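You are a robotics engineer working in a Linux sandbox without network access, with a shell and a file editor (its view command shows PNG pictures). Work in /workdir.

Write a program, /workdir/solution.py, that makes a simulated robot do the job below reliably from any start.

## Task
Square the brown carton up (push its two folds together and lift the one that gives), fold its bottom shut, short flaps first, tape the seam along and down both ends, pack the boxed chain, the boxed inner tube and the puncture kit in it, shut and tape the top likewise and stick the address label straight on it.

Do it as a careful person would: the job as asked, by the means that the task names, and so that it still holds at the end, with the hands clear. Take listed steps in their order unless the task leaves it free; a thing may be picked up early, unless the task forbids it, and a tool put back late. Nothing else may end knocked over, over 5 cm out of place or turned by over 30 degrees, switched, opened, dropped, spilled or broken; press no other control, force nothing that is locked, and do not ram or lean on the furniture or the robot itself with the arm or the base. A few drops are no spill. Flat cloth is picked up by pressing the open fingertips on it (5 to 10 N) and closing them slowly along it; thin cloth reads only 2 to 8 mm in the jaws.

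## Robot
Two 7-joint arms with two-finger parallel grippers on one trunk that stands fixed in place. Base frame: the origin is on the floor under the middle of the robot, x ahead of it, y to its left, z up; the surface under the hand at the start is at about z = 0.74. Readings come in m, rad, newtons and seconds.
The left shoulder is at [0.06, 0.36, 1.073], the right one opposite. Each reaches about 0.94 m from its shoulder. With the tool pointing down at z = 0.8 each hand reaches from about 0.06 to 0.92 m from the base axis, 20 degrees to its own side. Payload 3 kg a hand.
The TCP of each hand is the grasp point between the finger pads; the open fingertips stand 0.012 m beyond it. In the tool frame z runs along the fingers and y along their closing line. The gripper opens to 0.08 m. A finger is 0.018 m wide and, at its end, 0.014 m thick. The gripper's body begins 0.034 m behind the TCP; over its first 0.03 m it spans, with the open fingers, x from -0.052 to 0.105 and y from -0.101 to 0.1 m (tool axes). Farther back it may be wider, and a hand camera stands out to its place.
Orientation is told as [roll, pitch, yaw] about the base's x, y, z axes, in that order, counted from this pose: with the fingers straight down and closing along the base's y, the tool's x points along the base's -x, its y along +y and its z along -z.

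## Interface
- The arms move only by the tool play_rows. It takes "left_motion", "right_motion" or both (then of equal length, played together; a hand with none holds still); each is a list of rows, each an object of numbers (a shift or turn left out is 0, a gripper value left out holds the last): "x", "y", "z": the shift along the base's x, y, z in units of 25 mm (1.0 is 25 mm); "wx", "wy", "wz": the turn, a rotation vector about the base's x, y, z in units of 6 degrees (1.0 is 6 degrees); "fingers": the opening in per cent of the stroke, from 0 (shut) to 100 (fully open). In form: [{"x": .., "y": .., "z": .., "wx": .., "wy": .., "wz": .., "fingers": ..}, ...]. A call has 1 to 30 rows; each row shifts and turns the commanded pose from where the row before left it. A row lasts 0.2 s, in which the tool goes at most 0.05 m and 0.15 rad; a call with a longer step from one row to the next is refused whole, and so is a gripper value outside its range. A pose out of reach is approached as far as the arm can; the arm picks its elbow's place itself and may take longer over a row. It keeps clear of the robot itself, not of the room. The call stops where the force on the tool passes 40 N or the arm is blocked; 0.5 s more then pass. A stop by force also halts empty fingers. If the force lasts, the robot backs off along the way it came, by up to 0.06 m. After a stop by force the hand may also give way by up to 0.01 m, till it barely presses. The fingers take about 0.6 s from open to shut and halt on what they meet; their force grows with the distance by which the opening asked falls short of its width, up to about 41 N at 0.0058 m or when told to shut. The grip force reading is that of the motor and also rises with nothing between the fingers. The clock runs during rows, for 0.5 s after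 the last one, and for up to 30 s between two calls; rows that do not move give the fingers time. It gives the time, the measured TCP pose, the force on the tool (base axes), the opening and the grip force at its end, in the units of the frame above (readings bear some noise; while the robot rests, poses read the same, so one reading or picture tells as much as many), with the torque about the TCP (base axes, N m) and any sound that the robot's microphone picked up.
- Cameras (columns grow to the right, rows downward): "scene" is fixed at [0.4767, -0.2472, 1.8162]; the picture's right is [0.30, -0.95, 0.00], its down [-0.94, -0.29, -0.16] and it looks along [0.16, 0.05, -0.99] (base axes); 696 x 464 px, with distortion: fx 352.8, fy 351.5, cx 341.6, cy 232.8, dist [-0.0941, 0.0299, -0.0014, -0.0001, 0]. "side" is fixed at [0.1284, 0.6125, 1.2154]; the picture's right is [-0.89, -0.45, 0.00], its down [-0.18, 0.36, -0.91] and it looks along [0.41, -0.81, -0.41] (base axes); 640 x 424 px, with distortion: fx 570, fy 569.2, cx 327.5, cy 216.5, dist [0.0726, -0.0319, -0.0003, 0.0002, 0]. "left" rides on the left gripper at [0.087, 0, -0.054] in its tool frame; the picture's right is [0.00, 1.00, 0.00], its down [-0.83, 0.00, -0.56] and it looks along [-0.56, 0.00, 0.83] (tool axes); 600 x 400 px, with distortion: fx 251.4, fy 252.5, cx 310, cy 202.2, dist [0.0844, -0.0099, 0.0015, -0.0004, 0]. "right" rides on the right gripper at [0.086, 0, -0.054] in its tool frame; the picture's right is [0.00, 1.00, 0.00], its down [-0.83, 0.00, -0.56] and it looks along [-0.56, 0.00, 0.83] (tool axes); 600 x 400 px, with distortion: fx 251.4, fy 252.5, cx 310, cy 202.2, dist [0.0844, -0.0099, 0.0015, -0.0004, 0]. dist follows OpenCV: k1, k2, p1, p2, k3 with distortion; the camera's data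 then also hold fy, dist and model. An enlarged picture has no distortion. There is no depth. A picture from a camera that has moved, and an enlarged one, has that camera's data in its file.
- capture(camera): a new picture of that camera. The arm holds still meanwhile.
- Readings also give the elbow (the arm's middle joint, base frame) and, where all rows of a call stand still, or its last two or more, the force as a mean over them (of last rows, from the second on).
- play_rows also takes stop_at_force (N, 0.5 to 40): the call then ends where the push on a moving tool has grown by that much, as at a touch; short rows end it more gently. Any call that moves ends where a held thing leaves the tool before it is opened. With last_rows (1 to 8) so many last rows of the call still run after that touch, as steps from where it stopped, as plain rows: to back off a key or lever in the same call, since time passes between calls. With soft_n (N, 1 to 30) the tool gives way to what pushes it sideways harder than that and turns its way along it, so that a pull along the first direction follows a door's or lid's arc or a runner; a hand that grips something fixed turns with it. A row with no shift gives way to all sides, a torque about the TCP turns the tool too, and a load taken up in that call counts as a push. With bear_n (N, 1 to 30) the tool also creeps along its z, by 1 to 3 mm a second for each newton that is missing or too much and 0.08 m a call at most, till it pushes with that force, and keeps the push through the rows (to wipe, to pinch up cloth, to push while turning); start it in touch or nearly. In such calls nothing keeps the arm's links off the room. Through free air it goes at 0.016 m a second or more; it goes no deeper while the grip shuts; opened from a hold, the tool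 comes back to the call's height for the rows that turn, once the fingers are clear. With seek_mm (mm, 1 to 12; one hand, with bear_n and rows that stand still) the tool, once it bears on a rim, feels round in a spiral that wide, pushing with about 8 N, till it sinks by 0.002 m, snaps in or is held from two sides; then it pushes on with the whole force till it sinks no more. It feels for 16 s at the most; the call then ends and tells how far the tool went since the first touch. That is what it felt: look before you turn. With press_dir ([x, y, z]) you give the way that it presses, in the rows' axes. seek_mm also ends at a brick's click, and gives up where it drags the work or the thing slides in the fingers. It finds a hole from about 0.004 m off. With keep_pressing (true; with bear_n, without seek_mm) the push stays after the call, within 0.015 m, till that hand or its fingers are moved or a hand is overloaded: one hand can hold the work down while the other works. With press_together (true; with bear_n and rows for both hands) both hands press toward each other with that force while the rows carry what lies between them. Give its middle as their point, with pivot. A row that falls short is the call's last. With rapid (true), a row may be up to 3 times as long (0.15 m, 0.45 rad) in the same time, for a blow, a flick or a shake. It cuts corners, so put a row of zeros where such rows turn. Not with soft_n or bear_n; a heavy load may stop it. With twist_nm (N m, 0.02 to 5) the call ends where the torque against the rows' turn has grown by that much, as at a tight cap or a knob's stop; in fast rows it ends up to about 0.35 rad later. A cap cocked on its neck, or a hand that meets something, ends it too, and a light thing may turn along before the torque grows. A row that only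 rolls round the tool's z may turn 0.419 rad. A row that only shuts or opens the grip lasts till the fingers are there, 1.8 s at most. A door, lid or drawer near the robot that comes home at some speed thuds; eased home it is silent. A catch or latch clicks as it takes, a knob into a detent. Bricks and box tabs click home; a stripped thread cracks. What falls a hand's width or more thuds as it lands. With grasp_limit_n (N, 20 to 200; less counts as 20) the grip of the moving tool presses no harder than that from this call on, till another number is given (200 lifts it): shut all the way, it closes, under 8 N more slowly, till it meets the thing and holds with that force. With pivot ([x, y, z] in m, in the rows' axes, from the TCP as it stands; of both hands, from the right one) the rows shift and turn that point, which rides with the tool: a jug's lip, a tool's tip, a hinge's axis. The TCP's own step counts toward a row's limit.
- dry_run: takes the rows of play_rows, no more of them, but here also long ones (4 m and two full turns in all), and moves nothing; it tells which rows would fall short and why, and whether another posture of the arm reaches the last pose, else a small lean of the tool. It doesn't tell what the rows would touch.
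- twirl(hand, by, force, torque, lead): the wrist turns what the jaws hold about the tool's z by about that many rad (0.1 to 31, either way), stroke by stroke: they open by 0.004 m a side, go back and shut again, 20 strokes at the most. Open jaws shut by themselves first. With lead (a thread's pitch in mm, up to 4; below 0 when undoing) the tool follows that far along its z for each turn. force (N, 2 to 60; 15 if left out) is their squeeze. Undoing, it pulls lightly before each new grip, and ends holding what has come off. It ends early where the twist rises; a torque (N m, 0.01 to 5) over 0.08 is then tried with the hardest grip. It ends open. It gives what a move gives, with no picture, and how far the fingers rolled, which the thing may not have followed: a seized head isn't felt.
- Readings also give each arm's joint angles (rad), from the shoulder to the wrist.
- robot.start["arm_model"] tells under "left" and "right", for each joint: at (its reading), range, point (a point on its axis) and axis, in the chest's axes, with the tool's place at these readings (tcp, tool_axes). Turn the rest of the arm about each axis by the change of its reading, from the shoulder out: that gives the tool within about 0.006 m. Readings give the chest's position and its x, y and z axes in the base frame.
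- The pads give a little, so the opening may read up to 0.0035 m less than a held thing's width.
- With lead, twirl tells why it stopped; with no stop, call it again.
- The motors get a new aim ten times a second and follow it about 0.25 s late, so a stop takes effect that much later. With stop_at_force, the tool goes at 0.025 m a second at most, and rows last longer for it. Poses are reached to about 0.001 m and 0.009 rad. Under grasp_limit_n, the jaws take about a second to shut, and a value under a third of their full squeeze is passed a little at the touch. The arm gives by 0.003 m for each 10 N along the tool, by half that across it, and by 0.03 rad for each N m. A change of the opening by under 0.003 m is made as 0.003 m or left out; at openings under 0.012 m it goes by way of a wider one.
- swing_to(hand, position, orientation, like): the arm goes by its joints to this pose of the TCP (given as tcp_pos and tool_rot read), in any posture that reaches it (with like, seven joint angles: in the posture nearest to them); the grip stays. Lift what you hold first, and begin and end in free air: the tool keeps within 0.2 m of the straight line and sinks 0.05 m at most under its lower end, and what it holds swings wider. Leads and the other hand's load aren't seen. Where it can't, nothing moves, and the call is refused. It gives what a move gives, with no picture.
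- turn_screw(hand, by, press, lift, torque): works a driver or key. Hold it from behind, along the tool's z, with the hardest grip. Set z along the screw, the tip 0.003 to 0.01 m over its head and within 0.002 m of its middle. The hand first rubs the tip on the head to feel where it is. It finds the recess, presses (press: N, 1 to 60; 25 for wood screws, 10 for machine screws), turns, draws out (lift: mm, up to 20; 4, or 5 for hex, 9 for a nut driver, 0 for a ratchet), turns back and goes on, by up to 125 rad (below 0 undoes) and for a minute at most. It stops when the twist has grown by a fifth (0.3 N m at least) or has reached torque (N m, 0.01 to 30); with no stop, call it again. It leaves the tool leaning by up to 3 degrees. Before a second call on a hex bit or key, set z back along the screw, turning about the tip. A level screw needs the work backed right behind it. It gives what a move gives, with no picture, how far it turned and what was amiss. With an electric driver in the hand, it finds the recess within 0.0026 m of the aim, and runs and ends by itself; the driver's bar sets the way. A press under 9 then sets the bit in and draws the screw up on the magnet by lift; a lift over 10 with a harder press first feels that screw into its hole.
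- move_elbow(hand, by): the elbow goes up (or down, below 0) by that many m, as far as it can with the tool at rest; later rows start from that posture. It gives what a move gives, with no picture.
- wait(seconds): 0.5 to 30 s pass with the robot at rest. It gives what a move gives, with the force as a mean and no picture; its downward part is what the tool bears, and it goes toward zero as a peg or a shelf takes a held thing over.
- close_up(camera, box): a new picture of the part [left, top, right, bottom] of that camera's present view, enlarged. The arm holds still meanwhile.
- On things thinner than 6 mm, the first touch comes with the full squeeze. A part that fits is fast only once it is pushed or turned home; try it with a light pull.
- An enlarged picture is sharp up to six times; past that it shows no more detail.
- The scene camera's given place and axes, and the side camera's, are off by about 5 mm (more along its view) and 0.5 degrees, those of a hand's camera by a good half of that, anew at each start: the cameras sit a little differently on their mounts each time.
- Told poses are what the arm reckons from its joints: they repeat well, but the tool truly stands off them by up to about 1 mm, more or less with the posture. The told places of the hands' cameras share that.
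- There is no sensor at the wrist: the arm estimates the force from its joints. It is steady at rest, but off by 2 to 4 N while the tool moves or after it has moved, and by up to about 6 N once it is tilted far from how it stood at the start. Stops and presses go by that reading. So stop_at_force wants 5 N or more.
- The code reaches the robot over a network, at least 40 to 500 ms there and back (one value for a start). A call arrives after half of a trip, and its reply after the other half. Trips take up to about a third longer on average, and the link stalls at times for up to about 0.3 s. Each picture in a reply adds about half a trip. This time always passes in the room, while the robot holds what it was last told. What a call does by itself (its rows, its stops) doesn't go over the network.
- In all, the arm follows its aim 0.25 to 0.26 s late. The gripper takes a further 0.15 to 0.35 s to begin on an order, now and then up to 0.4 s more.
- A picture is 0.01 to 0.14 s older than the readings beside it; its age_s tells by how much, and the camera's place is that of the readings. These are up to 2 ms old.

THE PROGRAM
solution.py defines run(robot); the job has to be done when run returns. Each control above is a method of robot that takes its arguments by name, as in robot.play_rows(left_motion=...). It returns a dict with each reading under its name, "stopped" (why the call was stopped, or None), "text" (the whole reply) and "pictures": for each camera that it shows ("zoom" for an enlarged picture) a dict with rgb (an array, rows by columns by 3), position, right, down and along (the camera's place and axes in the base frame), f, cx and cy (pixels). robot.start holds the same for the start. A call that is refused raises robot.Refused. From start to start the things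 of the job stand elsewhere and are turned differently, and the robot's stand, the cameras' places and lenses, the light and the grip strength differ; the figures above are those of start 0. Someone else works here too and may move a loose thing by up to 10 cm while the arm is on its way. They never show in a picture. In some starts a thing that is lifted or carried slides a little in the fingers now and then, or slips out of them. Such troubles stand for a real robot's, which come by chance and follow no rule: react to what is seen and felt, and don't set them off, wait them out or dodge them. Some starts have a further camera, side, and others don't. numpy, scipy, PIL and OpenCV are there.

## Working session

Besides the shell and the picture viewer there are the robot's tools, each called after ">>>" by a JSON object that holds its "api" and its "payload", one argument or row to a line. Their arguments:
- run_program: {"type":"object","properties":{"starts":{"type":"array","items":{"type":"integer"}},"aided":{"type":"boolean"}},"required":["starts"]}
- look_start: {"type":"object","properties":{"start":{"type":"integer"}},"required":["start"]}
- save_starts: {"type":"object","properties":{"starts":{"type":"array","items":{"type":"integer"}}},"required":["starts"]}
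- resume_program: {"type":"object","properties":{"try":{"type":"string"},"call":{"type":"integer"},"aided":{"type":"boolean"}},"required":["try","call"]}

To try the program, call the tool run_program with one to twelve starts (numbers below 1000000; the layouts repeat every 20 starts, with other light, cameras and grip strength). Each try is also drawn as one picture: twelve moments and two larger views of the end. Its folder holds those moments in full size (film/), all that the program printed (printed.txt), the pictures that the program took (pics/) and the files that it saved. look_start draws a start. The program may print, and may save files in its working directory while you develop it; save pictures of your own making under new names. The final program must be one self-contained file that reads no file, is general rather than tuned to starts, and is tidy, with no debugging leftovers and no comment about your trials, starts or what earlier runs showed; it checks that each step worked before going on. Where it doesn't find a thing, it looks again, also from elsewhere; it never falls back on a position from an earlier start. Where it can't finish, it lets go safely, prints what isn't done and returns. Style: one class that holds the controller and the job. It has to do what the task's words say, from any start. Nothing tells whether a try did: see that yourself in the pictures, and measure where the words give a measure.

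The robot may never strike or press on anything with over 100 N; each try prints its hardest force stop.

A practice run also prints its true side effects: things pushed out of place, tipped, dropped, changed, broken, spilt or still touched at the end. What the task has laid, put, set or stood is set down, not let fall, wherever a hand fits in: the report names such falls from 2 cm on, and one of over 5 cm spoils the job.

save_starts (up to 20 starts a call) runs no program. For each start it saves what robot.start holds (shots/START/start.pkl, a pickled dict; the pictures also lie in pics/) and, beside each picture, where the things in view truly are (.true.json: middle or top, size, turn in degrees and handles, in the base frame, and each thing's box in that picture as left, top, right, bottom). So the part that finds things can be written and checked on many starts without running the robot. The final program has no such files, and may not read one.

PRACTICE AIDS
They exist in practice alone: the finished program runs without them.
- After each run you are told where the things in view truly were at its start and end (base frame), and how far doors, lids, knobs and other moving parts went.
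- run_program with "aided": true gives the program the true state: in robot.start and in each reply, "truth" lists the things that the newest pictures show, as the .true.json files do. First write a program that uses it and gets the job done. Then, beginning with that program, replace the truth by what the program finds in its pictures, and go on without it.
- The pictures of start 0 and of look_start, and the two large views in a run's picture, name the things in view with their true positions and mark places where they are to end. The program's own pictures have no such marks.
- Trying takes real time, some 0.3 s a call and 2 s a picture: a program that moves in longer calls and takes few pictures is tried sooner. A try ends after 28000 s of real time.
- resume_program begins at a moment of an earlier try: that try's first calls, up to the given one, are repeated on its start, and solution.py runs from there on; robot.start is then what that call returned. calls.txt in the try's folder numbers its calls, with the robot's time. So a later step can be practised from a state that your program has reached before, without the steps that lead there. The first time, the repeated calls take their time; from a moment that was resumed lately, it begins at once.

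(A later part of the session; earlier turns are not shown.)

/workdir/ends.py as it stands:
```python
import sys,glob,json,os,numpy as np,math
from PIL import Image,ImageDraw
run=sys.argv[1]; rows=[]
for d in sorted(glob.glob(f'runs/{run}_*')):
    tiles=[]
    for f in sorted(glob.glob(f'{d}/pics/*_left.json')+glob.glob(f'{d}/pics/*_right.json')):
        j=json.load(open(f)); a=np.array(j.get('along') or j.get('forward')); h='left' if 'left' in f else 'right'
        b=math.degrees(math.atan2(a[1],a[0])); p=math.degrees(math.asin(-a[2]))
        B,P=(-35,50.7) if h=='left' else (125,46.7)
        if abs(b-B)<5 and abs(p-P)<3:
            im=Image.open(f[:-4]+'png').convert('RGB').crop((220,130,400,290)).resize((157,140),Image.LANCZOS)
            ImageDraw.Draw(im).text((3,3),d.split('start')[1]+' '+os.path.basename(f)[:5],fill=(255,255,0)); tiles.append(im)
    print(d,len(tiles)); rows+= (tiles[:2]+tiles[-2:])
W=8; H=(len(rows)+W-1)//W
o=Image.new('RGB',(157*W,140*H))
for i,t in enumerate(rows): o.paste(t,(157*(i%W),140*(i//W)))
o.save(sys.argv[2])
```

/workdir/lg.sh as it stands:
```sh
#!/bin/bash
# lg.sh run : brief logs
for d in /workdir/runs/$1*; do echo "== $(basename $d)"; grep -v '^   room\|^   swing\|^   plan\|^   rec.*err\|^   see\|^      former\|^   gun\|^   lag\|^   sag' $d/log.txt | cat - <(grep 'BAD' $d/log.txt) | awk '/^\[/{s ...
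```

View /workdir/v/a.png

```bash
cd /workdir && grep -n "def lookout" -A10 src/*.py; ls runs/082_start301/pics | grep png | tr '\n' ' '; echo; cat $(ls runs/082_start301/pics/*_left.json | tail -1)
```

```text
src/a_paths.py:11:def lookout(target, bearing, radius=0.25, height=0.28):
src/a_paths.py-12-    """A hand pose whose camera looks at a point, which it sees clear of the fingers."""
src/a_paths.py-13-    axes = down(bearing - 180) @ rot(Y, 26 - math.degrees(math.atan2(radius, height)))
src/a_paths.py-14-    return target + rot(Z, bearing) @ vec(radius, 0, height) - axes @ CAMERA, axes, STROKE
src/a_paths.py-15-
src/a_paths.py-16-
src/a_paths.py-17-def parked(hand):
src/a_paths.py-18-    return {hand: (vec(0.38, {"left": 0.38, "right": -0.6}[hand], 1.08), down(-60 * SIDE[hand]), STROKE)}
src/a_paths.py-19-
src/a_paths.py-20-
src/a_paths.py-21-def other(hand):
000_left.png 000_right.png 000_scene.png 000_side.png 004_left.png 005_right.png 008_left.png 010_right.png 013_left.png 014_right.png 018_left.png 019_right.png 024_right.png 026_right.png 039_left.png 040_right.png 049_left.png 050_right.png 054_left.png 055_right.png 069_left.png 070_right.png 083_left.png 084_right.png 094_left.png 095_right.png 108_left.png 109_right.png 120_left.png 121_right.png 129_right.png 132_right.png 140_right.png 145_right.png 174_left.png 175_right.png 182_left.png 183_right.png 188_right.png 199_left.png 200_right.png 211_left.png 212_right.png 221_left.png 222_right.png 226_right.png 228_right.png 249_left.png 250_right.png 254_left.png 256_left.png 269_left.png 270_right.png 282_left.png 283_right.png 287_right.png 289_right.png 302_left.png 303_right.png 312_left.png 313_right.png 326_left.png 327_right.png 334_right.png 336_right.png 344_right.png 349_right.png 376_left.png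 377_right.png 380_left.png 381_right.png 385_right.png 388_right.png 403_left.png 404_right.png 411_left.png 412_right.png 
{"position": [0.5291, 0.0614, 1.1085], "right": [0.9046, 0.4262, -0.0002], "down": [0.2733, -0.5797, 0.7676], "along": [0.3271, -0.6944, -0.6409], "f": 251.4, "cx": 310.0, "cy": 202.2, "fy": 252.5, "dist": [0.0844, -0.0099, 0.0015, -0.0004, 0], "model": "radial", "age_s": 0.029}
```

```bash
cd /workdir && sed -i 's/(-35,50.7)/(-35,42.7)/; s/(125,46.7)/(125,38.7)/; s/crop((220,130,400,290))/crop((200,130,420,326))/' ends.py && python3 ends.py 082 v/a.png
```

```text
runs/082_start300 10
runs/082_start301 4
runs/082_start302 6
runs/082_start303 4
runs/082_start304 4
runs/082_start305 4
runs/082_start306 4
runs/082_start307 4
runs/082_start308 4
runs/082_start309 4
```

View /workdir/v/a.png

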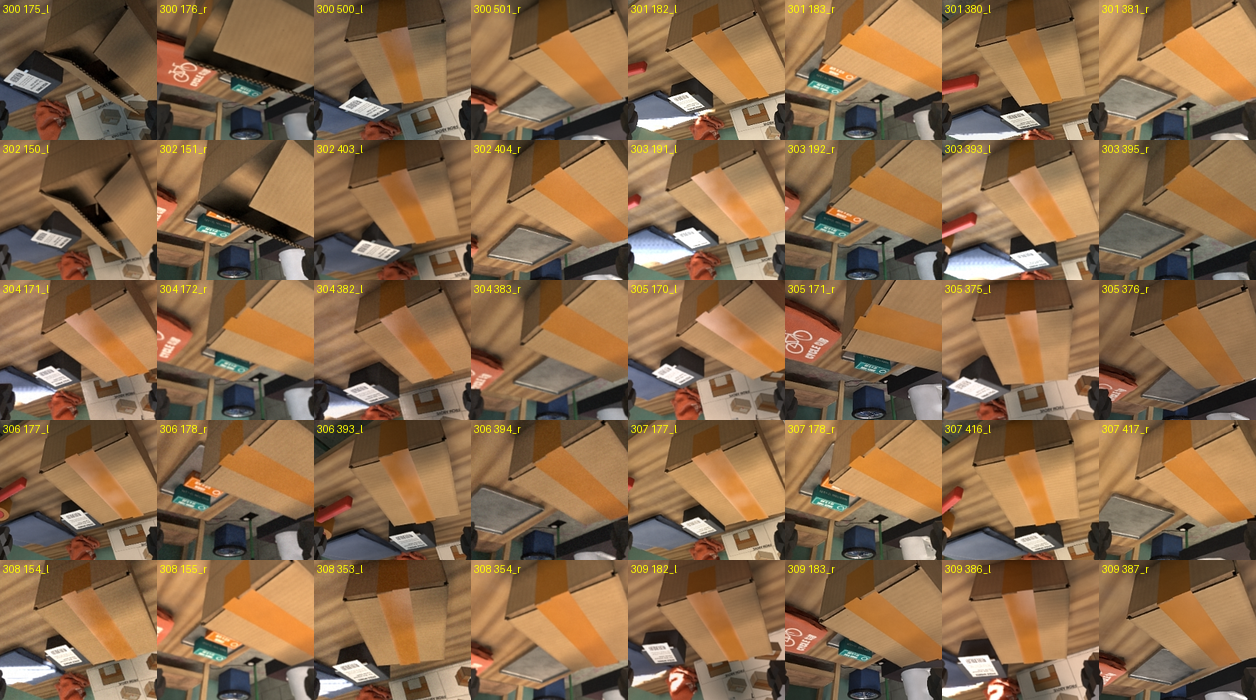

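>>> {"api": "run_program", "payload": {
  "starts": [300,302],
  "aided": true
}}

```text
start 300: the program ran to its end; ended at 832 s after 378 calls; force stops 0; side effects: none; picture: runs/083_start300/film.png
truly, at the start (base frame, m): brown carton middle [0.511, -0.184, 0.742], turned -100.0 degrees; boxed chain middle [0.505, 0.109, 0.757], turned -4.0 degrees; brown carton inside top [0.472, -0.177, 0.819], turned -100.0 degrees; boxed inner tube middle [0.51, 0.189, 0.766], turned -4.0 degrees; puncture kit middle [0.499, 0.03, 0.756], turned -4.0 degrees; address label middle [0.719, -0.411, 0.815], turned -76.0 degrees; brown carton back top flap middle [0.567, -0.346, 0.751], turned to 0.0 degrees (shut 90.0, open 0.0); brown carton back wall middle [0.484, -0.331, 0.751], turned to 178.0 degrees (shut 90.0, open 0.0); brown carton front top flap middle [0.594, -0.199, 0.742], turned to 0.0 degrees (shut 90.0, open 0.0); brown carton left top flap middle [0.596, -0.164, 0.749], turned to 0.0 degrees (shut 90.0, open 0.0); label feeder middle [0.744, -0.405, 0.777], turned -76.0 degrees; brown carton back bottom flap middle [0.402, -0.316, 0.751], turned to 0.0 degrees (shut 90.0, open 0.0); brown carton left wall middle [0.517, -0.149, 0.749], turned to 2.0 degrees (shut 90.0, open 0.0); brown carton right bottom flap middle [0.399, -0.352, 0.744], turned to -0.0 degrees (shut 90.0, open 0.0); brown carton front bottom flap middle [0.429, -0.169, 0.742], turned to 0.0 degrees (shut 90.0, open 0.0); brown carton left bottom flap middle [0.439, -0.135, 0.749], turned to 0.0 degrees (shut 90.0, open 0.0)
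truly, at the end (base frame, m): brown carton middle [0.656, -0.144, 0.787], turned -20.0 degrees; boxed chain middle [0.572, -0.198, 0.76], turned 69.0 degrees; brown carton inside top [0.629, -0.216, 0.748], turned -20.0 degrees; boxed inner tube middle [0.631, -0.217, 0.766], turned -111.0 degrees; puncture kit middle [0.63, -0.219, 0.8], turned 68.0 degrees; address label middle [0.613, -0.25, 0.835], turned -111.0 degrees; red tape gun middle [0.46, -0.565, 0.769], turned -88.0 degrees
truly, parts that move: brown carton back top flap turns from 90 (shut) to 0 (open) degrees: 0 at the start, -131.2 to 90.3 on the way, 90.2 at the end; brown carton back wall turns from 90 (shut) to 0 (open) degrees: 178 at the start, 45.1 to 178 on the way, 91.8 at the end; brown carton front top flap turns from 90 (shut) to 0 (open) degrees: 0 at the start, -131.4 to 90.3 on the way, 90.3 at the end; brown carton left top flap turns from 90 (shut) to 0 (open) degrees: 0 at the start, 0 to 129.7 on the way, 90 at the end; brown carton back bottom flap turns from 90 (shut) to 0 (open) degrees: 0 at the start, -1.9 to 90.4 on the way, 90 at the end; brown carton left wall turns from 90 (shut) to 0 (open) degrees: 2 at the start, 2 to 134.9 on the way, 88.2 at the end; brown carton right bottom flap turns from 90 (shut) to 0 (open) degrees: -0 at the start, -0 to 152.3 on the way, 89.7 at the end; brown carton front bottom flap turns from 90 (shut) to 0 (open) degrees: 0 at the start, 0 to 90.1 on the way, 90 at the end
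The carton is packed, taped and labelled.

start 302: the program ran to its end; ended at 878 s after 339 calls; force stops 0; side effects: none; picture: runs/083_start302/film.png
truly, at the start (base frame, m): brown carton middle [0.521, -0.076, 0.742], turned -94.0 degrees; boxed chain middle [0.548, 0.21, 0.757], turned 1.0 degrees; brown carton inside top [0.482, -0.073, 0.818], turned -94.0 degrees; boxed inner tube middle [0.546, 0.29, 0.766], turned 1.0 degrees; puncture kit middle [0.55, 0.13, 0.756], turned 1.0 degrees; address label middle [0.744, -0.35, 0.815], turned -66.0 degrees; order tray middle [0.548, 0.21, 0.747], turned -89.0 degrees; brown carton back top flap middle [0.594, -0.231, 0.751], turned to 0.0 degrees (shut 90.0, open 0.0); brown carton back wall middle [0.511, -0.225, 0.751], turned to 178.0 degrees (shut 90.0, open 0.0); label feeder middle [0.768, -0.339, 0.777], turned -66.0 degrees; brown carton left wall middle [0.524, -0.041, 0.748], turned to 2.0 degrees (shut 90.0, open 0.0); brown carton left bottom flap middle [0.444, -0.035, 0.748], turned to 0.0 degrees (shut 90.0, open 0.0); brown carton left top flap middle [0.604, -0.046, 0.748], turned to 0.0 degrees (shut 90.0, open 0.0); brown carton right bottom flap middle [0.428, -0.254, 0.744], turned to -0.0 degrees (shut 90.0, open 0.0); brown carton back bottom flap middle [0.427, -0.219, 0.751], turned to 0.0 degrees (shut 90.0, open 0.0); brown carton front bottom flap middle [0.438, -0.07, 0.742], turned to 0.0 degrees (shut 90.0, open 0.0)
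truly, at the end (base frame, m): brown carton middle [0.605, -0.09, 0.787], turned -26.0 degrees; boxed chain middle [0.547, 0.212, 0.757], turned 4.0 degrees; brown carton inside top [0.571, -0.159, 0.748], turned -26.0 degrees; boxed inner tube middle [0.572, -0.162, 0.766], turned -115.0 degrees; puncture kit middle [0.573, -0.161, 0.8], turned 65.0 degrees; address label middle [0.554, -0.19, 0.835], turned -115.0 degrees; red tape gun middle [0.539, -0.525, 0.769], turned -71.0 degrees; order tray middle [0.548, 0.21, 0.747], turned -89.0 degrees
truly, parts that move: brown carton back top flap turns from 90 (shut) to 0 (open) degrees: 0 at the start, -131.3 to 90.3 on the way, 90.2 at the end; brown carton back wall turns from 90 (shut) to 0 (open) degrees: 178 at the start, 45 to 178 on the way, 91.5 at the end; brown carton left wall turns from 90 (shut) to 0 (open) degrees: 2 at the start, 2 to 135 on the way, 88.5 at the end; brown carton left bottom flap turns from 90 (shut) to 0 (open) degrees: 0 at the start, 0 to 149.7 on the way, 89.7 at the end; brown carton left top flap turns from 90 (shut) to 0 (open) degrees: 0 at the start, -0.1 to 130.5 on the way, 90 at the end; brown carton right bottom flap turns from 90 (shut) to 0 (open) degrees: -0 at the start, -0 to 150.6 on the way, 89.7 at the end; brown carton back bottom flap turns from 90 (shut) to 0 (open) degrees: 0 at the start, -1.9 to 90.3 on the way, 90 at the end; brown carton front bottom flap turns from 90 (shut) to 0 (open) degrees: 0 at the start, 0 to 90.3 on the way, 90 at the end
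The carton is packed, taped and labelled.
```

```bash
cd /workdir; ./lg.sh 083 250; sed -n '/\[10\]/,/\[11\]/p' runs/083_start302/log.txt | cut -c1-260; grep -n "put_in\|take\|is_packed\|pack" runs/083_start302/trace.txt | cut -c1-230 | head -24
```

```text
== 083_start300
[5] tape True seam 0.61 [0.71 0.68 0.67 0.55 0.55 0.54]
[10] packed True (array([-62., -2., 20.]), 90, 0)
[11] ~moved boxed inner tube [0.51, 0.189, 0.766] y-4.0 -> [0.514, 0.132, 0.766] y-8.0 t0 call 219
[11] NOT staying boxed inner tube
[11] packed True (array([ 2., 0., 26.]), 91, 0)
[12] ~moved boxed chain [0.495, -0.168, 0.767] y80.0 -> [0.572, -0.196, 0.768] y69.0 t0 call 247
[12] ~moved boxed inner tube [0.557, -0.177, 0.773] y-99.0 -> [0.632, -0.216, 0.773] y-110.0 t0 call 247
[12] packed True (array([-1., -2., 60.]), 90, 0)
[15] tape True seam 0.58 [0.74 0.79 0.75 0.71 0.72 0.69]
[17] label (array([ -2., -38.]), np.float64(0.0)) [0.613, -0.25, 0.835] -111.0 0
[17] label (array([ -8., -38.]), np.float64(0.0)) [0.613, -0.25, 0.835] -111.0 0
[17] END call 378 t832 real 1920
== 083_start302
[5] tape True seam 0.68 [0.77 0.76 0.75 0.69 0.68 0.72]
[10] ~moved boxed chain [0.548, 0.21, 0.797] y1.0 -> [0.547, 0.212, 0.757] y4.0 t0 call 174
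[10] stop call 174 travel: stopped in row 3 (right hand): the held thing left the tool; the commanded pose is now the measured one
[10] FAIL stopped in row 3 (right hand): the held thing left the tool; the commanded pose is now the ['__call__:1774', 'f:1890', 'pack:1612', 'put_in:1626', 'travel:680', 'move:616']
[10] packed True (array([-114., 270., 17.]), 5, 0)
[11] packed True (array([ 2., 0., 26.]), 90, 0)
[12] ~moved boxed inner tube [0.655, -0.056, 0.774] y-92.0 -> [0.63, -0.158, 0.775] y-105.0 t0 call 210
[12] packed True (array([ 1., 0., 61.]), 90, 0)
[15] tape True seam 0.65 [0.81 0.86 0.86 0.67 0.7 0.72]
[17] ~moved boxed inner tube [0.626, -0.168, 0.766] y-105.0 -> [0.591, -0.165, 0.766] y-110.0 t0 call 323
[17] ~moved puncture kit [0.627, -0.167, 0.8] y75.0 -> [0.592, -0.164, 0.8] y69.0 t0 call 323
[17] ~moved boxed inner tube [0.591, -0.165, 0.766] y-110.0 -> [0.572, -0.162, 0.766] y-115.0 t0 call 324
[17] ~moved puncture kit [0.592, -0.164, 0.8] y69.0 -> [0.573, -0.161, 0.8] y65.0 t0 call 324
[17] label (array([ -2., -36.]), np.float64(1.1)) [0.553, -0.19, 0.835] -115.0 0
[17] label (array([ -6., -36.]), np.float64(0.5)) [0.554, -0.19, 0.835] -115.0 0
[17] END call 339 t878 real 960
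[17] see[79] inverted r0.018 (0.623,-0.063,-4.8) [92 92 36 52 -2] q0.32 dguess [2 1 0] | err [2.2 0.7 0.2] true [91. 90. 52. 51. -2.] BAD 3s
[17] see[329] upright r0.018 (0.603,-0.173,-25.4) [90 90 90 90 0] q0.21 dguess [-24 -7 -10] | err [ 29.7 -12.8 0.6] true [90. 90. 90. 90. -2.] BAD 2s
[10] pack the boxed chain call 164 t436 real 460
   room 0.76 ('right', 180)
   rec[168] boxed chain (0.548,0.210,0.9) q0.55 err [-0.2 -0.4 -0.1]
   rec[170] boxed chain (0.548,0.210,1.6) q0.62 err [-0.2 -0.4  0.6]
   ~moved boxed chain [0.548, 0.21, 0.797] y1.0 -> [0.547, 0.212, 0.757] y4.0 t0 call 174
   stop call 174 travel: stopped in row 3 (right hand): the held thing left the tool; the commanded pose is now the measured one
   FAIL stopped in row 3 (right hand): the held thing left the tool; the commanded pose is now the ['__call__:1774', 'f:1890', 'pack:1612', 'put_in:1626', 'travel:680', 'move:616']
   see[181] upright r0.018 (0.657,-0.059,-0.6) [  2   2 -78 -78   0] q0.39 dguess [1 1 0] | err [-0.7  0.8  0.4] true [  0.   1. -79. -78.  -3.] 4s
[10] pack the boxed chain call 181 t475 real 493 retry
   see[185] upright r0.018 (0.657,-0.059,-0.8) [  2   2 -78 -78   0] q0.37 dguess [0 0 0] | err [-0.7  0.8  0.2] true [  0.   1. -79. -78.  -3.] 1s
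   packed True (array([-114.,  270.,   17.]), 5, 0)
[11] pack the boxed inner tube call 185 t482 real 500
83:83 t227/224 play_rows travel take_gun r p[ 0.513 -0.502  1.017] F[0.2, -1.0, 0.5] g0.0502 q[-0.85 -0.18  0.54  2.4   0.11  0.9   0.86] bB89 bT1 bW93 fB90 fT1 lB90 lW87 rB91 rT-0 rW87 [('rton', [0.63, 0.013, 0.861], 175.0, 90)]
84:84 t229/226 play_rows travel take_gun r p[ 0.513 -0.501  0.918] F[-0.1, -1.4, 1.1] g0.0502 q[-0.85  0.04  0.55  2.48 -0.04  0.62  0.98] bB89 bT1 bW93 fB90 fT1 lB90 rB91 rT-0 rW87 [('rton', [0.63, 0.012, 0.861], 175.0, 90)]
85:85 t230/227 play_rows take take_gun r p[ 0.512 -0.501  0.917] F[0.0, -1.5, 0.6] g0.0502 q[-0.85  0.04  0.55  2.48 -0.04  0.62  0.98] bB89 bT1 bW93 fB90 fT1 lB90 rB91 rT-0 rW87 [('rton', [0.63, 0.012, 0.861], 175.0, 90)]
86:86 t0/229 capture locate take bB89 bT1 bW93 fB90 fT1 lB90 rB91 rT-0 rW87 [('rton', [0.63, 0.012, 0.861], 175.0, 90)]
87:87 t233/232 play_rows take take_gun r p[ 0.513 -0.502  0.803] F[0.6, -0.2, 0.1] g0.0502 q[-0.77  0.37  0.4   2.46 -0.42  0.37  1.25] bB90 bT1 bW93 fB90 fT1 lB90 rB91 rT-0 rW87 [('rton', [0.63, 0.012, 0.861], 175.0, 90)]
89:89 t236/236 play_rows take take_gun r p[ 0.512 -0.502  0.767] F[-0.3, 0.7, 0.3] g0.0502 q[-0.69  0.47  0.3   2.43 -0.5   0.3   1.31] bB89 bT1 bW93 fB90 fT1 lB90 rB91 rT-0 rW87 [('rton', [0.63, 0.012, 0.861], 175.0, 90)]
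90:90 t238/239 play_rows take take_gun r p[ 0.513 -0.502  0.768] F[-2.5, 0.4, 2.7] g0.022 q[-0.69  0.47  0.31  2.42 -0.5   0.3   1.31] bB90 bT1 bW93 fB90 fT1 lB90 rB91 rT-0 rW87 [('rton', [0.63, 0.012, 0.861], 175.0, 90)]
91:91 t240/241 play_rows step take r p[ 0.513 -0.502  0.807] F[-0.5, 1.3, -4.8] g0.022 q[-0.77  0.36  0.41  2.46 -0.38  0.38  1.22] bB90 bT1 bW93 fB90 fT1 lB90 rB91 rT-0 rW87 [('rton', [0.63, 0.013, 0.861], 175.0, 90), (' gun', [0
165:165 t444/467 play_rows travel put_in l p[0.38 0.38 1.08] F[-0.5, -0.8, -0.4] g0.0802 q[ 0.17 -0.76 -0.21  2.71 -0.15  1.18 -0.97] r p[0.549 0.21  0.949] F[-1.4, 1.3, 0.0] g0.0619 q[ 0.52  0.74  0.5   1.44 -0.66  0.96 -1.92] fB
166:166 t446/469 play_rows travel put_in l p[0.38 0.38 1.08] F[0.2, -1.4, -0.4] g0.0802 q[ 0.17 -0.76 -0.21  2.71 -0.15  1.18 -0.97] r p[0.548 0.21  0.918] F[-2.3, 0.2, 0.4] g0.0619 q[ 0.53  0.78  0.48  1.44 -0.68  0.91 -1.89] fB9
167:167 t447/469 play_rows take put_in r p[0.548 0.211 0.918] F[-2.3, 0.3, 0.4] g0.0619 q[ 0.53  0.78  0.48  1.44 -0.68  0.91 -1.89] fB90 fT-78 lB90 lT0 lW87 rB90 rT1 [('rton', [0.655, 0.017, 0.787], -1.0, 90)]
168:168 t0/470 capture locate take fB90 fT-78 lB90 lT0 lW87 rB90 rT1 [('rton', [0.655, 0.017, 0.787], -1.0, 90)]
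169:169 t450/472 play_rows take put_in r p[0.548 0.21  0.803] F[0.3, 1.2, 1.5] g0.0619 q[ 0.58  0.96  0.4   1.41 -0.77  0.76 -1.81] bB90 fB90 fT-78 lB90 lT0 lW87 rB90 [('rton', [0.655, 0.017, 0.787], -1.0, 90)]
171:171 t454/475 play_rows take put_in r p[0.547 0.21  0.768] F[-0.4, 1.6, 0.2] g0.0619 q[ 0.6   1.03  0.38  1.38 -0.79  0.73 -1.8 ] bB90 fB90 fT-78 lB90 lT0 lW87 rB90 [('rton', [0.655, 0.017, 0.787], -1.0, 90)]
172:172 t456/477 play_rows take put_in r p[0.547 0.21  0.768] F[-0.2, 2.1, 0.1] g0.0521 q[ 0.6   1.03  0.38  1.38 -0.79  0.73 -1.79] bB90 fB90 fT-78 lB90 lT0 lW87 rB90 [('rton', [0.655, 0.017, 0.787], -1.0, 90)]
173:173 t457/478 play_rows step take r p[0.547 0.21  0.808] F[0.1, 0.7, -3.5] g0.0521 q[ 0.58  0.95  0.4   1.42 -0.77  0.77 -1.82] bB90 fB90 fT-78 lB90 lT0 lW87 rB90 [('rton', [0.655, 0.017, 0.787], -1.0, 90), ('hain', [0.548, 0.2
174:174 t459/479 play_rows travel put_in r p[0.547 0.21  0.894] F[-0.5, -0.6, -0.2] g0.0308 q[ 0.54  0.81  0.46  1.45 -0.7   0.88 -1.87] fB90 fT-78 lB90 lT0 lW87 rB90 rT1 [('rton', [0.655, 0.017, 0.787], -1.0, 90)]
186:186 t490/504 play_rows travel put_in l p[0.546 0.29  0.949] F[0.1, -1.9, -0.2] g0.0619 q[ 0.33  0.13 -0.2   2.2   0.07  1.08  0.1 ] r p[ 0.381 -0.6    1.08 ] F[-0.4, 0.0, -0.1] g0.0798 q[-0.51 -0.46 -0.13  2.51 -0.06  1.09 -1.
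187:187 t492/505 play_rows travel put_in l p[0.546 0.29  0.937] F[-0.8, -2.4, 0.2] g0.0619 q[ 0.33  0.16 -0.2   2.2   0.08  1.05  0.09] r p[ 0.381 -0.6    1.08 ] F[-0.3, 0.0, 0.0] g0.0798 q[-0.51 -0.46 -0.13  2.51 -0.06  1.09 -1.6
188:188 t493/506 play_rows take put_in l p[0.546 0.29  0.937] F[-0.8, -2.5, 0.2] g0.0619 q[ 0.33  0.16 -0.2   2.2   0.08  1.05  0.09] fB90 fT-78 lB90 lT0 lW87 rT1 [('rton', [0.655, 0.017, 0.787], -1.0, 90)]
189:189 t0/506 capture locate take fB90 fT-78 lB90 lT0 lW87 rT1 [('rton', [0.655, 0.017, 0.787], -1.0, 90)]
190:190 t496/509 play_rows take put_in l p[0.547 0.29  0.822] F[-1.4, -2.2, -0.3] g0.0619 q[ 0.3   0.39 -0.16  2.23  0.15  0.79  0.04] fB90 fT-78 lB90 lT0 lW87 rB90 [('rton', [0.655, 0.017, 0.787], -1.0, 90)]
192:192 t500/512 play_rows take put_in l p[0.547 0.29  0.787] F[-0.4, -0.5, -0.4] g0.0619 q[ 0.32  0.48 -0.18  2.21  0.2   0.73  0.01] fB90 fT-78 lB90 lT0 lW87 rB90 [('rton', [0.655, 0.017, 0.787], -1.0, 90)]
193:193 t502/514 play_rows take put_in l p[0.546 0.29  0.787] F[-0.3, -0.5, -0.4] g0.0441 q[ 0.32  0.48 -0.18  2.22  0.2   0.73  0.01] fB90 fT-78 lB90 lT0 lW87 rB90 [('rton', [0.655, 0.017, 0.787], -1.0, 90)]
```

```bash
cd /workdir && cat src/c_see.py; cat src/z_dev.py
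```

```text
    # ------------------------------------------------------------------ pictures

    def develop(self, hand, picture):
        """Turn a picture into a view: no distortion, with the camera's place."""
        rgb = np.ascontiguousarray(picture["rgb"], np.uint8)
        lens = np.array([[picture["f"], 0, picture["cx"]],
                         [0, picture.get("fy", picture["f"]), picture["cy"]], [0, 0, 1.0]])
        valid = np.ones(rgb.shape[:2], np.uint8)
        if picture.get("dist") is not None:
            maps = cv2.initUndistortRectifyMap(lens, vec(*picture["dist"]), None, lens, rgb.shape[1::-1], cv2.CV_32F)
            rgb, valid = cv2.remap(rgb, *maps, cv2.INTER_CUBIC), cv2.remap(valid, *maps, cv2.INTER_NEAREST)
        view = SimpleNamespace(
            hand=hand, rgb=rgb, lens=lens, eye=vec(*picture["position"]), edges={},
            axes=np.column_stack([picture[k] for k in ("right", "down", "along")]),
            valid=cv2.erode(valid, np.ones((11, 11)), borderValue=0),
            robot=[box for h in SIDE for box in hand_boxes(self.pose(h), self.gap(h))])
        self.remount(view, self.mount[hand])
        return view

    @staticmethod
    def remount(view, error):
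        view.eye = view.eye + view.axes @ error[:3]
        view.axes = view.axes @ Rotation.from_rotvec(error[3:]).as_matrix()

    @staticmethod
    def project(view, points):
        pixels = (points - view.eye) @ (view.axes @ view.lens.T)
        return (pixels[..., :2] / np.maximum(pixels[..., 2:], 1e-3)).astype(np.float32)

    def sample(self, view, points):
        """The colours at a grid of points, and which of those are in plain sight."""
        pixels = self.project(view, points)
        if not hasattr(view, "clear"):
            view.clear = view.valid.copy()
            for box in view.robot:
                corners = outline([box], 0.02, 0)[0]
                corners = corners[(corners - view.eye) @ view.axes[:, 2] > 0.03]
                if len(corners):
                    cv2.fillConvexPoly(view.clear, cv2.convexHull(self.project(view, corners).astype(np.int32)), 0)
            view.clear = cv2.erode(view.clear, np.ones((9, 9)))
        return (cv2.remap(view.rgb, pixels, None, cv2.INTER_LINEAR),
                cv2.remap(view.clear, pixels, None, cv2.INTER_NEAREST) > 0)

    def plan_view(self, view, height, pitch):
        """The table as seen from straight above: its points, colours and visibility."""
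        x, y = np.meshgrid(np.arange(0.15, 1.1, pitch), np.arange(-0.85, 0.6, pitch), indexing="ij")
        points = np.dstack([x, y, np.full(x.shape, TABLE + height)])
        rgb, seen = self.sample(view, points)
        return points, rgb, seen & (np.linalg.norm(points - view.eye, axis=-1) < 0.65)

    def calibrate(self, views):
        """Find how the hand cameras sit on their mounts, from features that several views share."""
        sift = cv2.SIFT_create(1500, contrastThreshold=0.02)
        rays, marks = [], []
        for view in views:
            points, rgb, seen = self.plan_view(view, 0.03, 0.0012)
            window = tuple(slice(used.min(), used.max() + 1) for used in np.nonzero(seen))
            points, rgb, seen = points[window], rgb[window].copy(), seen[window]
            grey = cv2.cvtColor(rgb, cv2.COLOR_RGB2GRAY)
            found = sift.detect(grey, cv2.erode(seen.astype(np.uint8), np.ones((9, 9))))
            found = list({k.pt: k for k in found if k.size < 14}.values())
            for k in found:
                k.angle = 0
            found, described = sift.compute(grey, found)
            spots = np.array([(k.pt[1], k.pt[0], 0) for k in found]) - (0.25, 0.25, 0)
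            rays.append(unit(points[0, 0] + 0.0012 * spots - view.eye))
            marks.append(unit(described))

        def miss(eye_a, ray_a, eye_b, ray_b):
            return (unit(np.cross(ray_a, ray_b)) * (eye_b - eye_a)).sum(-1)

        matches = []
        for i, j in itertools.combinations(range(len(views)), 2):
            alike = marks[i] @ marks[j].T
            a, b = np.arange(len(alike)), alike.argmax(1)
            good = (alike.argmax(0)[b] == a) & (alike[a, b] > 0.88)
            a, b = rays[i][a[good]], rays[j][b[good]]
            normal = np.cross(b, np.cross(a, b))
            height = views[i].eye[2] + a[:, 2] * (normal @ (views[j].eye - views[i].eye)) / (normal * a).sum(1)
            good = ((abs(miss(views[i].eye, a, views[j].eye, b)) < 0.018) & ((a * b).sum(1) < 0.99)
                    & (height > TABLE - 0.04) & (height < TABLE + 0.2))
            weight = min(1.0, 5 / math.sqrt(good.sum() + 1))
            matches += [(i, j, p @ views[i].axes, q @ views[j].axes, weight) for p, q in zip(a[good], b[good])]
        if len(matches) < 100:
            return False
        first, second, ray_a, ray_b, weight = (np.array(column) for column in zip(*matches))
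        axes, eyes = np.array([v.axes for v in views]), np.array([v.eye for v in views])
        owner = [list(SIDE).index(v.hand) for v in views]
        mount_spread, arm_spread = vec(2, 2, 4, 4, 4, 4) / 1e3, vec(4, 4, 4, 8, 8, 8) / 1e4

        def residuals(x, scale):
            error = x[:12].reshape(2, 6)[owner] * mount_spread + x[12:].reshape(-1, 6) * arm_spread
            eye = eyes + np.einsum("nij,nj->ni", axes, error[:, :3])
            turned = axes @ Rotation.from_rotvec(error[:, 3:]).as_matrix()
            e = miss(eye[first], np.einsum("nij,nj->ni", turned[first], ray_a),
                     eye[second], np.einsum("nij,nj->ni", turned[second], ray_b)) / scale
            return np.r_[weight * np.sign(e) * np.sqrt(np.log1p(e * e)) * scale / 0.0007, x]

        x = np.zeros(12 + 6 * len(views))
        for scale in (0.005, 0.002, 0.001, 0.0007):
            x = least_squares(residuals, x, max_nfev=8, args=(scale,)).x
        errors = dict(zip(SIDE, x[:12].reshape(2, 6) * mount_spread))
        for view in views:
            self.remount(view, errors[view.hand])
        self.mount = {h: self.mount[h] + errors[h] for h in SIDE}
        return True

    # ------------------------------------------------------------- fitting shapes

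    @staticmethod
    def edge_maps(view, slack):
        """For 12 directions, how plainly (0 to 255) an edge runs within slack pixels of each pixel."""
        if 0 not in view.edges:
            light = np.log(view.rgb.astype(np.float32) + 12)
            row, column = np.mgrid[-7:8, -7:8]
            strengths = []
            for angle in np.arange(12) * 15:
                along, across = column * cos(angle) + row * sin(angle), row * cos(angle) - column * sin(angle)
                kernel = across * np.exp(-(along / 2.8) ** 2 / 2 - (across / 0.9) ** 2 / 2)
                strengths.append(np.linalg.norm(cv2.filter2D(light, -1, kernel / abs(kernel).sum() * 2), axis=-1))
            strengths = np.array(strengths)
            peak = cv2.dilate(strengths.max(0), np.ones((3, 3)))
            floor = 1.2 * np.median(strengths[:, view.valid > 0]) + 0.015
            background = np.array([cv2.blur(s, (9, 9)) for s in strengths])
            crisp = np.maximum(strengths - 0.7 * background, 0)
            plain = crisp / (crisp + floor) * (strengths / (peak + 1e-6)) ** 2 * view.valid
            view.edges[0] = np.rint(255 * plain).astype(np.uint8)
        if slack not in view.edges:
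            disc = cv2.getStructuringElement(cv2.MORPH_ELLIPSE, (2 * slack - 1,) * 2)
            view.edges[slack] = np.array([cv2.GaussianBlur(cv2.dilate(m, disc), (0, 0), 0.4 + slack / 2)
                                          for m in view.edges[0]])
        return view.edges[slack]

    def score(self, views, thing, places, slack=0.0, others=(), stride=1):
        """For each place, how much of the thing's visible outline lies on edges of the views."""
        middle = places.mean(0)
        solids = [placed(middle, box) for box in thing.boxes] + list(others)
        near = np.ptp(places[:, :2], axis=0).max() < 0.05
        total, count = np.zeros(len(places)), np.zeros(len(places))
        for view in views:
            points = spread(middle[None], thing.points)[0]
            seen = np.flatnonzero(~hidden(points, view.eye, solids + (view.robot if near else [])))[::stride]
            if not len(seen):
                continue
            pixel = np.linalg.norm(points.mean(0) - view.eye) / view.lens[0, 0]
            maps = self.edge_maps(view, round(slack / pixel))
            height, width = maps.shape[1:]
            for part in np.array_split(np.arange(len(places)), 1 + len(places) // 1500):
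                here = self.project(view, spread(places[part], thing.points[seen]))
                way = self.project(view, spread(places[part], (thing.points + 0.002 * thing.directions)[seen])) - here
                channel = np.round(np.arctan2(way[..., 1], way[..., 0]) * 12 / np.pi) % 12
                inside = ((here > 5) & (here < (width - 6, height - 6))).all(-1)
                rows = (here[..., 1] + channel * height).astype(np.float32)
                values = cv2.remap(maps.reshape(-1, width), here[..., 0], rows, cv2.INTER_LINEAR)
                total[part] += (values * inside).sum(1) / 255
                count[part] += inside.sum(1)
        return total / np.maximum(count, max(0.7 * count.max(), 10))

    def colour_match(self, views, thing, place):
        """1 if enough of a thing's top has its colour at this place, and less if not."""
        if thing.colour is None:
            return 1.0
        centre, _, half = thing.boxes[0]
        top = spread(place[None], centre + lattice((0, 0, 1), (0.9, 0.9, 0), (0.15, 0.15, 1)) * half)
        matches = [0.0]
        for view in views:
            rgb, seen = self.sample(view, top)
            if seen.mean() > 0.3:
                matches.append(thing.colour(*colours_of(rgb, np.median(view.rgb[::8, ::8].max(-1))))[seen].mean())
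        return min(1.0, 0.4 + 3 * max(matches))

    def fit(self, views, thing, guess, reach=0.02, turn=6, others=()):
        """The place near a guess where a shape fits the views best, and how well it fits."""
        lever = np.linalg.norm(thing.points[:, :2], axis=1).max()

        def grid(step):
            return vec(step, step, np.degrees(step / lever))

        steps = [0.009, 0.0045, 0.002, 0.0007][reach < 0.05:]
        places = lattice(guess, (reach, reach, turn), grid(steps[0]))
        scores = self.score(views, thing, places, 0.7 * steps[0], others, 1 + int(len(thing.points) * steps[0] / 1.5))
        results = []
        while len(results) < (3 if reach < 0.05 else 8) and scores.max() > 0:
            place = places[scores.argmax()]
            scores[(abs(places - place) < grid(1.6 * steps[0])).all(1)] = 0
            for span, step in zip(steps, steps[1:]):
                close = lattice(place, grid(span), grid(step))
                fine = self.score(views, thing, close, 0.7 * step * (step > 0.001), others)
                place = close[fine.argmax()]
            results.append((place, fine.max() * self.colour_match(views, thing, place)))
        return max(results, key=lambda result: result[1], default=(vec(*guess), 0.0))

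    @staticmethod
    def patches(points, rgb, seen, wanted):
        """The places and sizes of the rectangles round the patches of a colour in a plan view."""
        mask = (wanted(*colours_of(rgb, np.median(rgb[seen].max(-1)))) & seen).astype(np.uint8)
        mask = cv2.morphologyEx(mask, cv2.MORPH_CLOSE, np.ones((5, 5)))
        mask = cv2.morphologyEx(mask, cv2.MORPH_OPEN, np.ones((5, 5)))
        pitch = points[1, 0, 0] - points[0, 0, 0]
        for contour in cv2.findContours(mask, cv2.RETR_EXTERNAL, cv2.CHAIN_APPROX_SIMPLE)[0]:
            (column, row), size, angle = cv2.minAreaRect(contour)
            heading = wrap(90 * (size[0] > size[1]) - angle, 0, 180)
            yield vec(*points[0, 0, :2] + pitch * vec(row, column), heading), pitch * (np.sort(size)[::-1] + 1)

    def guesses(self, views, thing):
        """Rough places of a thing, from patches of its colour that have about its size."""
        found, (centre, _, half) = [], thing.boxes[0]
        for view in views:
            for place, size in self.patches(*self.plan_view(view, centre[2] + half[2], 0.002), thing.colour):
                found.append((abs(np.log(size / (2 * half[:2]))).sum(), place))
        places = []
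        for misfit, place in sorted(found, key=lambda f: f[0]):
            if misfit < 1.3 and all(np.linalg.norm((place - other)[:2]) > 0.015 for other in places):
                places.append(place)
        return [shifted(place + (0, 0, flip), *-centre[:2]) for place in places[:4]
                for flip in ((0, 180) if centre[0] else (0,))]

    def recognise(self, name, views, hint):
        """Where a thing is in the views, or None: first near the hint, then wherever else it may be."""
        thing, others = SHAPES[name], self.obstacles(without=(name, TRAY_NAME))
        enough = 0.36 if thing.colour else 0.24
        place, quality = self.fit(views, thing, hint, 0.014, 6, others)
        if quality < enough * 1.15:
            fits = [self.fit(views, thing, guess, 0.014, 12, others)
                    for guess in (self.guesses(views, thing) if thing.colour else ())]
            if max([q for _, q in fits], default=0) < enough:
                fits.append(self.fit(views, thing, hint, 0.15, 35, others))
            place, quality = max(fits + [(place, quality)], key=lambda f: f[1])
        if quality < 0.85 * enough:
            return None
        return vec(*place[:2], wrap(place[2], -90) if name == GUN else wrap(place[2], 0, 180))

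    def read_table(self, views):
        """Find the table's front edge, and the heaps of cloth that the hands have to keep off."""
        layers = [self.plan_view(view, 0.0, 0.004) for view in views]
        points, seen = layers[0][0], np.array([layer[2] for layer in layers])
        colours = np.ma.array([layer[1] for layer in layers], mask=np.repeat(~seen[..., None], 3, -1))
        rgb, seen = np.ma.median(colours, axis=0).filled(0).astype(np.uint8), seen.any(0)
        middle = seen & (abs(points[..., 1] + 0.12) < 0.4)
        wood = (middle & tint(30, 14, 0.33)(*colours_of(rgb, 1))).sum(1) / (middle.sum(1) + 20)
        self.edge = points[np.argmax(np.convolve(wood > 0.5, np.ones(6), "valid") == 6), 0, 0] - 0.004
        self.clutter = [placed(place, (Z * 0.021, EYE, vec(*size, 0.042) / 2))
                        for place, size in self.patches(points, rgb, seen, cloth_colour) if size[1] > 0.11]



# ---- development wrapper
import pickle, time, base64, traceback, builtins
def log(*a):
    with open('log.txt', 'a') as f: builtins.print(*a, file=f)
def fmt(p): return '(%.3f,%.3f,%.1f)' % tuple(p)
TN = {GUN: 'red tape gun', LABEL_NAME: 'address label', TRAY_NAME: 'order tray', FLAT: 'brown carton'}
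class Step:
    def __init__(s, f, g): s.f, s.g = f, g
    def __call__(s, a): return s.f(a)
    def __eq__(s, o): return s.g == o
class Dev(CartonPacker):
    stepno = 0; cuts = 0; former = None
    def call(self, control, **a):
        try: r = CartonPacker.call(self, control, **a)
        except self.robot.Refused as e: log('   REFUSED', control, str(e)[:200]); raise
        self.n += 1
        if control == 'capture' and self.lastc != 'capture': self.fresh = {}
        self.lastc = control
        for t in r.get('truth') or []:
            self.fresh[t['name']] = t
            if 'now' not in t and 'centre' in t and 'shirt' not in t['name'] and 'shorts' not in t['name'] and not (t['name'] == 'address label' and self.stepno == 17):
                old = self.truth.get(t['name'])
                if old and np.linalg.norm(vec(*old['centre']) - t['centre']) > .012 and t['name'] not in ['brown carton'] + [TN.get(l[0], l[0]) for l in self.load.values()]:
                    log(f"   ~moved {t['name']} {old['centre']} y{old.get('yaw')} -> {t['centre']} y{t.get('yaw')} t{t.get('tilt')} call {self.n}")
            self.truth[t['name']] = t
        if r.get('stopped'): 'as much as was asked' in r['stopped'] and sys._getframe(2).f_code.co_name in ('put_down', 'square_up') or log(f"   stop call {self.n} {sys._getframe(2).f_code.co_name}: {r['stopped'][:130]}")
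        for line in r.get('text', '').splitlines():
            if ('short by' in line and 'row 1:' not in line) or ('heard' in line and line.replace('heard:', '').replace('rip', '').replace('snap', '').strip(' ,')): log(f'   text {self.n} {sys._getframe(2).f_code.co_name}:', re.sub(r'hand out of reach.*\((row)', r'\1', line)[-110:])
        if control == 'swing_to': log(f"   swing {self.n} {a['hand']} -> {np.round(r[a['hand'] + '_joint angles'], 1)}")
        self.holds = {h: v for h, v in getattr(self, 'holds', {}).items() if h in self.load}
        for h, (name, _) in self.load.items():
            t = [t for t in r.get('truth') or [] if t['name'] == TN.get(name, name)]
            if t and sys._getframe(1).f_code.co_name != 'grip':
                p, ax = self.pose(h); rel = np.r_[(vec(*t[0]['centre']) - p) @ ax * 1000, self.gap(h) * 1000]
                if h in self.holds and np.linalg.norm(rel - self.holds[h]) > (4 if name != GUN else 25): log(f'   SLIDE {self.n} {name} {np.round(self.holds[h], 1)} -> {np.round(rel, 1)} yaw {t[0]["yaw"]} tilt {t[0]["tilt"]}'); self.holds[h] = rel
                self.holds.setdefault(h, rel)
        T = {t['name']: t for t in r.get('truth') or []}; g = T.get('red tape gun'); c = T.get('brown carton')
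        if g and c and self.stepno in (5, 15) and 'right_motion' in a and 'right' in self.load and g['tilt'] > 60 and self.stance in HINGE:
            hd = wrap(c['yaw'], self.place[2], 180); n = rot(Z, hd) @ Y; m = vec(*c['centre']); m = m + n * .077 * np.sign((origin(self.place) - m) @ n); pl = vec(*m[:2], hd)
            cc, hh = (seen_from(pl, (vec(*q), EYE))[0] for q in (g['centre'], g['handles'][0])); tcp = seen_from(pl, self.pose('right'))
            d = tcp[1] @ -X; tw = np.degrees(np.arcsin(np.clip((self.gap('right') - .022) / .0215, 0, 1))) * np.sign((vec(*g['centre']) - self.pose('right')[0]) @ self.pose('right')[1][:, 1] - .0172)
            pit = np.degrees(np.arctan2(-d[0], -d[2])) - tw; ro = cc + rot(Y, pit) @ np.column_stack([-Z, X, -Y]) @ vec(*GUN_ROLLER[:2], 0) - Z * (HINGE[self.stance] + .002)
            log(f"   gun {self.n} {np.round(ro * 1000).astype(int)[::2]} p{pit:.0f} tw{tw:.0f} F{np.round(self.force('right') @ rot(Z, hd))[::2]} L{self.force('left')[2]:.0f}", ''.join(l[7:] for l in r['text'].splitlines() if 'heard' in l))
        hs = [h for h in SIDE if h + '_motion' in a or a.get('hand') == h]
        with open('trace.txt', 'a') as f:
            builtins.print(self.n, f"t{r.get('time', 0):.0f}/{time.time() - self.t0:.0f}", control, sys._getframe(2).f_code.co_name, sys._getframe(3).f_code.co_name, *[f"{h[0]} p{np.round(r[h + '_tcp_pos'], 3)} F{r[h + '_force']} g{r[h + '_finger_gap']} q{np.round(r[h + '_joint angles'], 2)}" for h in hs],
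                           ' '.join(sorted(f"{t['name'][13]}{t['name'].split()[3][0].upper()}{t['now']:.0f}" for t in r.get('truth') or [] if 'now' in t)), [(t['name'][-4:], t['centre'], t['yaw'], t['tilt']) for t in r.get('truth') or [] if t['name'] in ['brown carton'] + [TN.get(l[0], l[0]) for l in self.load.values()]], file=f)
        return r
    def true_carton(self):
        T = self.fresh
        if 'brown carton' not in T: return None
        c = T['brown carton']; f = vec(*c['centre']); spin = 90 * (self.stance in ('lying',))
        hd = self.place[2] if self.stance == 'on end' else wrap(c['yaw'] + spin, self.place[2], 180)
        if 'brown carton back wall' in T: m = (f + T['brown carton back wall']['centre']) / 2
        elif self.stance == 'lying': return None
        else:
            n = rot(Z, hd) @ Y; m = f + n * .077 * np.sign((origin(self.place) - f) @ n)
        if self.stance == 'on end':
            if 'brown carton back wall' in T:
                d = f - T['brown carton back wall']['centre']; hd = wrap(np.degrees(np.arctan2(d[1], d[0])) + 90, hd, 180)
            m = m + rot(Z, hd) @ X * .037
        place = vec(*m[:2], hd); ang = np.full(5, np.nan)
        if self.stance in HINGE:
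            for t in T.values():
                if 'flap' in t['name'] and 'pivot' in t and t['pivot'][2] > TABLE + HINGE[self.stance] - .03:
                    p = seen_from(place, (vec(*t['pivot']), EYE))[0]
                    ang[int(p[0] > 0) if abs(p[0]) > .07 else 2 + int(p[1] > 0)] = t['now']
        for t in T.values():
            if t['name'].endswith('left wall') or t['name'].endswith('right wall'): ang[4] = t['now'] - 90
        return place, ang
    def match_carton(self, views, stance, guess, angles, free, reach):
        t0 = time.time(); p, a, q = CartonPacker.match_carton(self, views, stance, guess, angles, free, reach)
        if self.former and angles is self.former[2]: log(f'      former {stance} {fmt(p)} q{q:.2f}'); return p, a, q
        tr = self.true_carton()
        pickle.dump(([SimpleNamespace(**{k: ({} if k == 'edges' else x) for k, x in vars(v).items()}) for v in views], stance, guess, angles, free, tr, self.things, self.clutter), open(f'view_{self.n:03d}.pkl', 'wb'))
        s = f"   see[{self.n}] {stance} r{reach} {fmt(p)} {np.round(a).astype(int)} q{q:.2f} dguess {np.round((p - guess) * (1000, 1000, 1)).astype(int)}"
        if tr:
            e = p - tr[0]; s += f" | err {np.round(e * (1000, 1000, 1), 1)} true {np.round(tr[1])}"
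            bad = np.linalg.norm(e[:2]) > .005 or abs(e[2]) > 2.5 or q <= CARTON_FIT or np.nanmax(np.r_[0, abs(a - tr[1])[[i for i in free if i < 4]]]) > 7
            if bad: s += ' BAD'
            if bad and OVERRIDE: p, q = tr[0], .5; a = np.where(np.isnan(tr[1]) | (np.arange(5) == 4), angles, tr[1])
        log(s, f'{time.time() - t0:.0f}s'); return p, a, q
    quality = 0
    def fit(self, *a, **k):
        r = CartonPacker.fit(self, *a, **k); self.quality = max(self.quality, r[1]); return r
    def recognise(self, name, views, hint):
        self.quality = 0; p = CartonPacker.recognise(self, name, views, hint); t = (self.fresh if len(views) < 5 else self.truth).get(TN.get(name, name))
        s = f"   rec[{self.n}] {name} {None if p is None else fmt(p)} q{self.quality:.2f}"
        if t and p is not None:
            tp = shifted(vec(*t['centre'][:2], t['yaw'] + 90 * (name in (FLAT, LABEL_NAME, TRAY_NAME))), 0, -.075 * (name == FLAT)); s += f" err {np.round(np.r_[(p - tp)[:2] * 1000, wrap(p[2] - tp[2], 0, 180)], 1)}"
        if len(views) < 5: pickle.dump(([SimpleNamespace(**{k: ({} if k == 'edges' else x) for k, x in vars(v).items()}) for v in views], name, hint, t, self.things, self.clutter), open(f'rec_{self.n:03d}.pkl', 'wb'))
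        if len(views) < 5 or p is None: log(s)
        return p
    def measure_sag(self, o):
        h = CartonPacker.measure_sag(self, o); log('   sag', round(h, 1), 'true', self.truth.get('red tape gun', {}).get('tilt'), 'grip', self.now['right_gripper_force']); return h
    def stays(self, name, place, hands):
        ok = CartonPacker.stays(self, name, place, hands); ok or log('   NOT staying', name); return ok
    def roller_lag(self):
        l = CartonPacker.roller_lag(self); log('   lag', np.round(l * 1000, 1), self.now['right_force']); return l
    def tape_contrast(self, views):
        pickle.dump(([SimpleNamespace(**{k: ({} if k == 'edges' else x) for k, x in vars(v).items()}) for v in views], self.stance, self.place), open(f'ends_{self.n:03d}.pkl', 'wb')); c = CartonPacker.tape_contrast(self, views); log('   tape', c.min() > .15, f'seam {c[:20].min():.2f}', np.round(c[20:], 2)); return c
    def find_label(self):
        l = CartonPacker.find_label(self); t = self.fresh.get('address label', {}); log('   label', None if l is None else (np.round(seen_from(self.place, (origin(l), EYE))[0][:2] * 1000), round(wrap(l[2] - self.place[2], 0, 180), 1)), t.get('centre'), t.get('yaw'), t.get('tilt')); return l
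    def is_packed(self, name):
        ok = CartonPacker.is_packed(self, name); t = self.fresh.get(name); log('   packed', ok, t and (np.round(seen_from(self.place, (vec(*t['centre']), EYE))[0] * 1000), round(wrap(t['yaw'] - self.place[2], 90, 180)), t['tilt'])); return ok
    def best_place(self, jobs):
        t0 = time.time(); p = CartonPacker.best_place(self, jobs)
        log(f"   plan {fmt(self.place)} -> {fmt(p)}", np.round([self.rate(j, p[None])[0] for j in jobs], 2), f'{time.time() - t0:.0f}s'); return p
    def make_room(self, *jobs):
        w = CartonPacker.make_room(self, *jobs); log(f"   room {self.rate(jobs[0], self.place[None])[0]:.2f} {w or ''}"); return w
    def save(self, number):
        pickle.dump({k: v for k, v in vars(self).items() if k not in ('robot', 'now')} | {'first': number, 'now': {k: v for k, v in self.now.items() if k not in ('pictures', 'truth', 'text', 'arm_model')}}, open(f'state_{number:02d}.pkl', 'wb'))
    def let_go(self):
        log('   FAIL', str(sys.exc_info()[1])[:90], [f.name + ':' + str(f.lineno) for f in traceback.extract_tb(sys.exc_info()[2])][1:])
        if STOP_ON_FAIL:
            try: self.call('capture', camera='side')
            except Exception: self.call('capture', camera='scene')
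            raise SystemExit
        CartonPacker.let_go(self)
    def steps(self):
        def wrapped(i, what, step):
            def f(attempt):
                self.stepno = i
                if not attempt: self.save(i)
                log(f"[{i}] {what} call {self.n} t{self.now['time']:.0f} real {time.time() - self.t0:.0f}" + ' retry' * attempt); return step(attempt)
            return Step(f, step)
        return [(w, wrapped(i, w, s)) for i, (w, s) in enumerate(CartonPacker.steps(self))][self.first:LAST + 1]
import sys
def run(robot):
    if STATE:
        d = Dev.__new__(Dev); vars(d).update(pickle.loads(base64.b64decode(STATE))); d.robot = robot; d.now.update(robot.start)
    else:
        d = Dev(robot); d.n = 0; d.first = 0; d.fresh = {}; d.lastc = ''; d.truth = {t['name']: t for t in robot.start.get('truth') or []}
    d.t0 = time.time()
    try: experiment(d) if 'experiment' in globals() else d.run()
    except SystemExit: pass
    except Exception: log(traceback.format_exc())
    log(f"END call {d.n} t{d.now['time']:.0f} real {time.time() - d.t0:.0f}")
```

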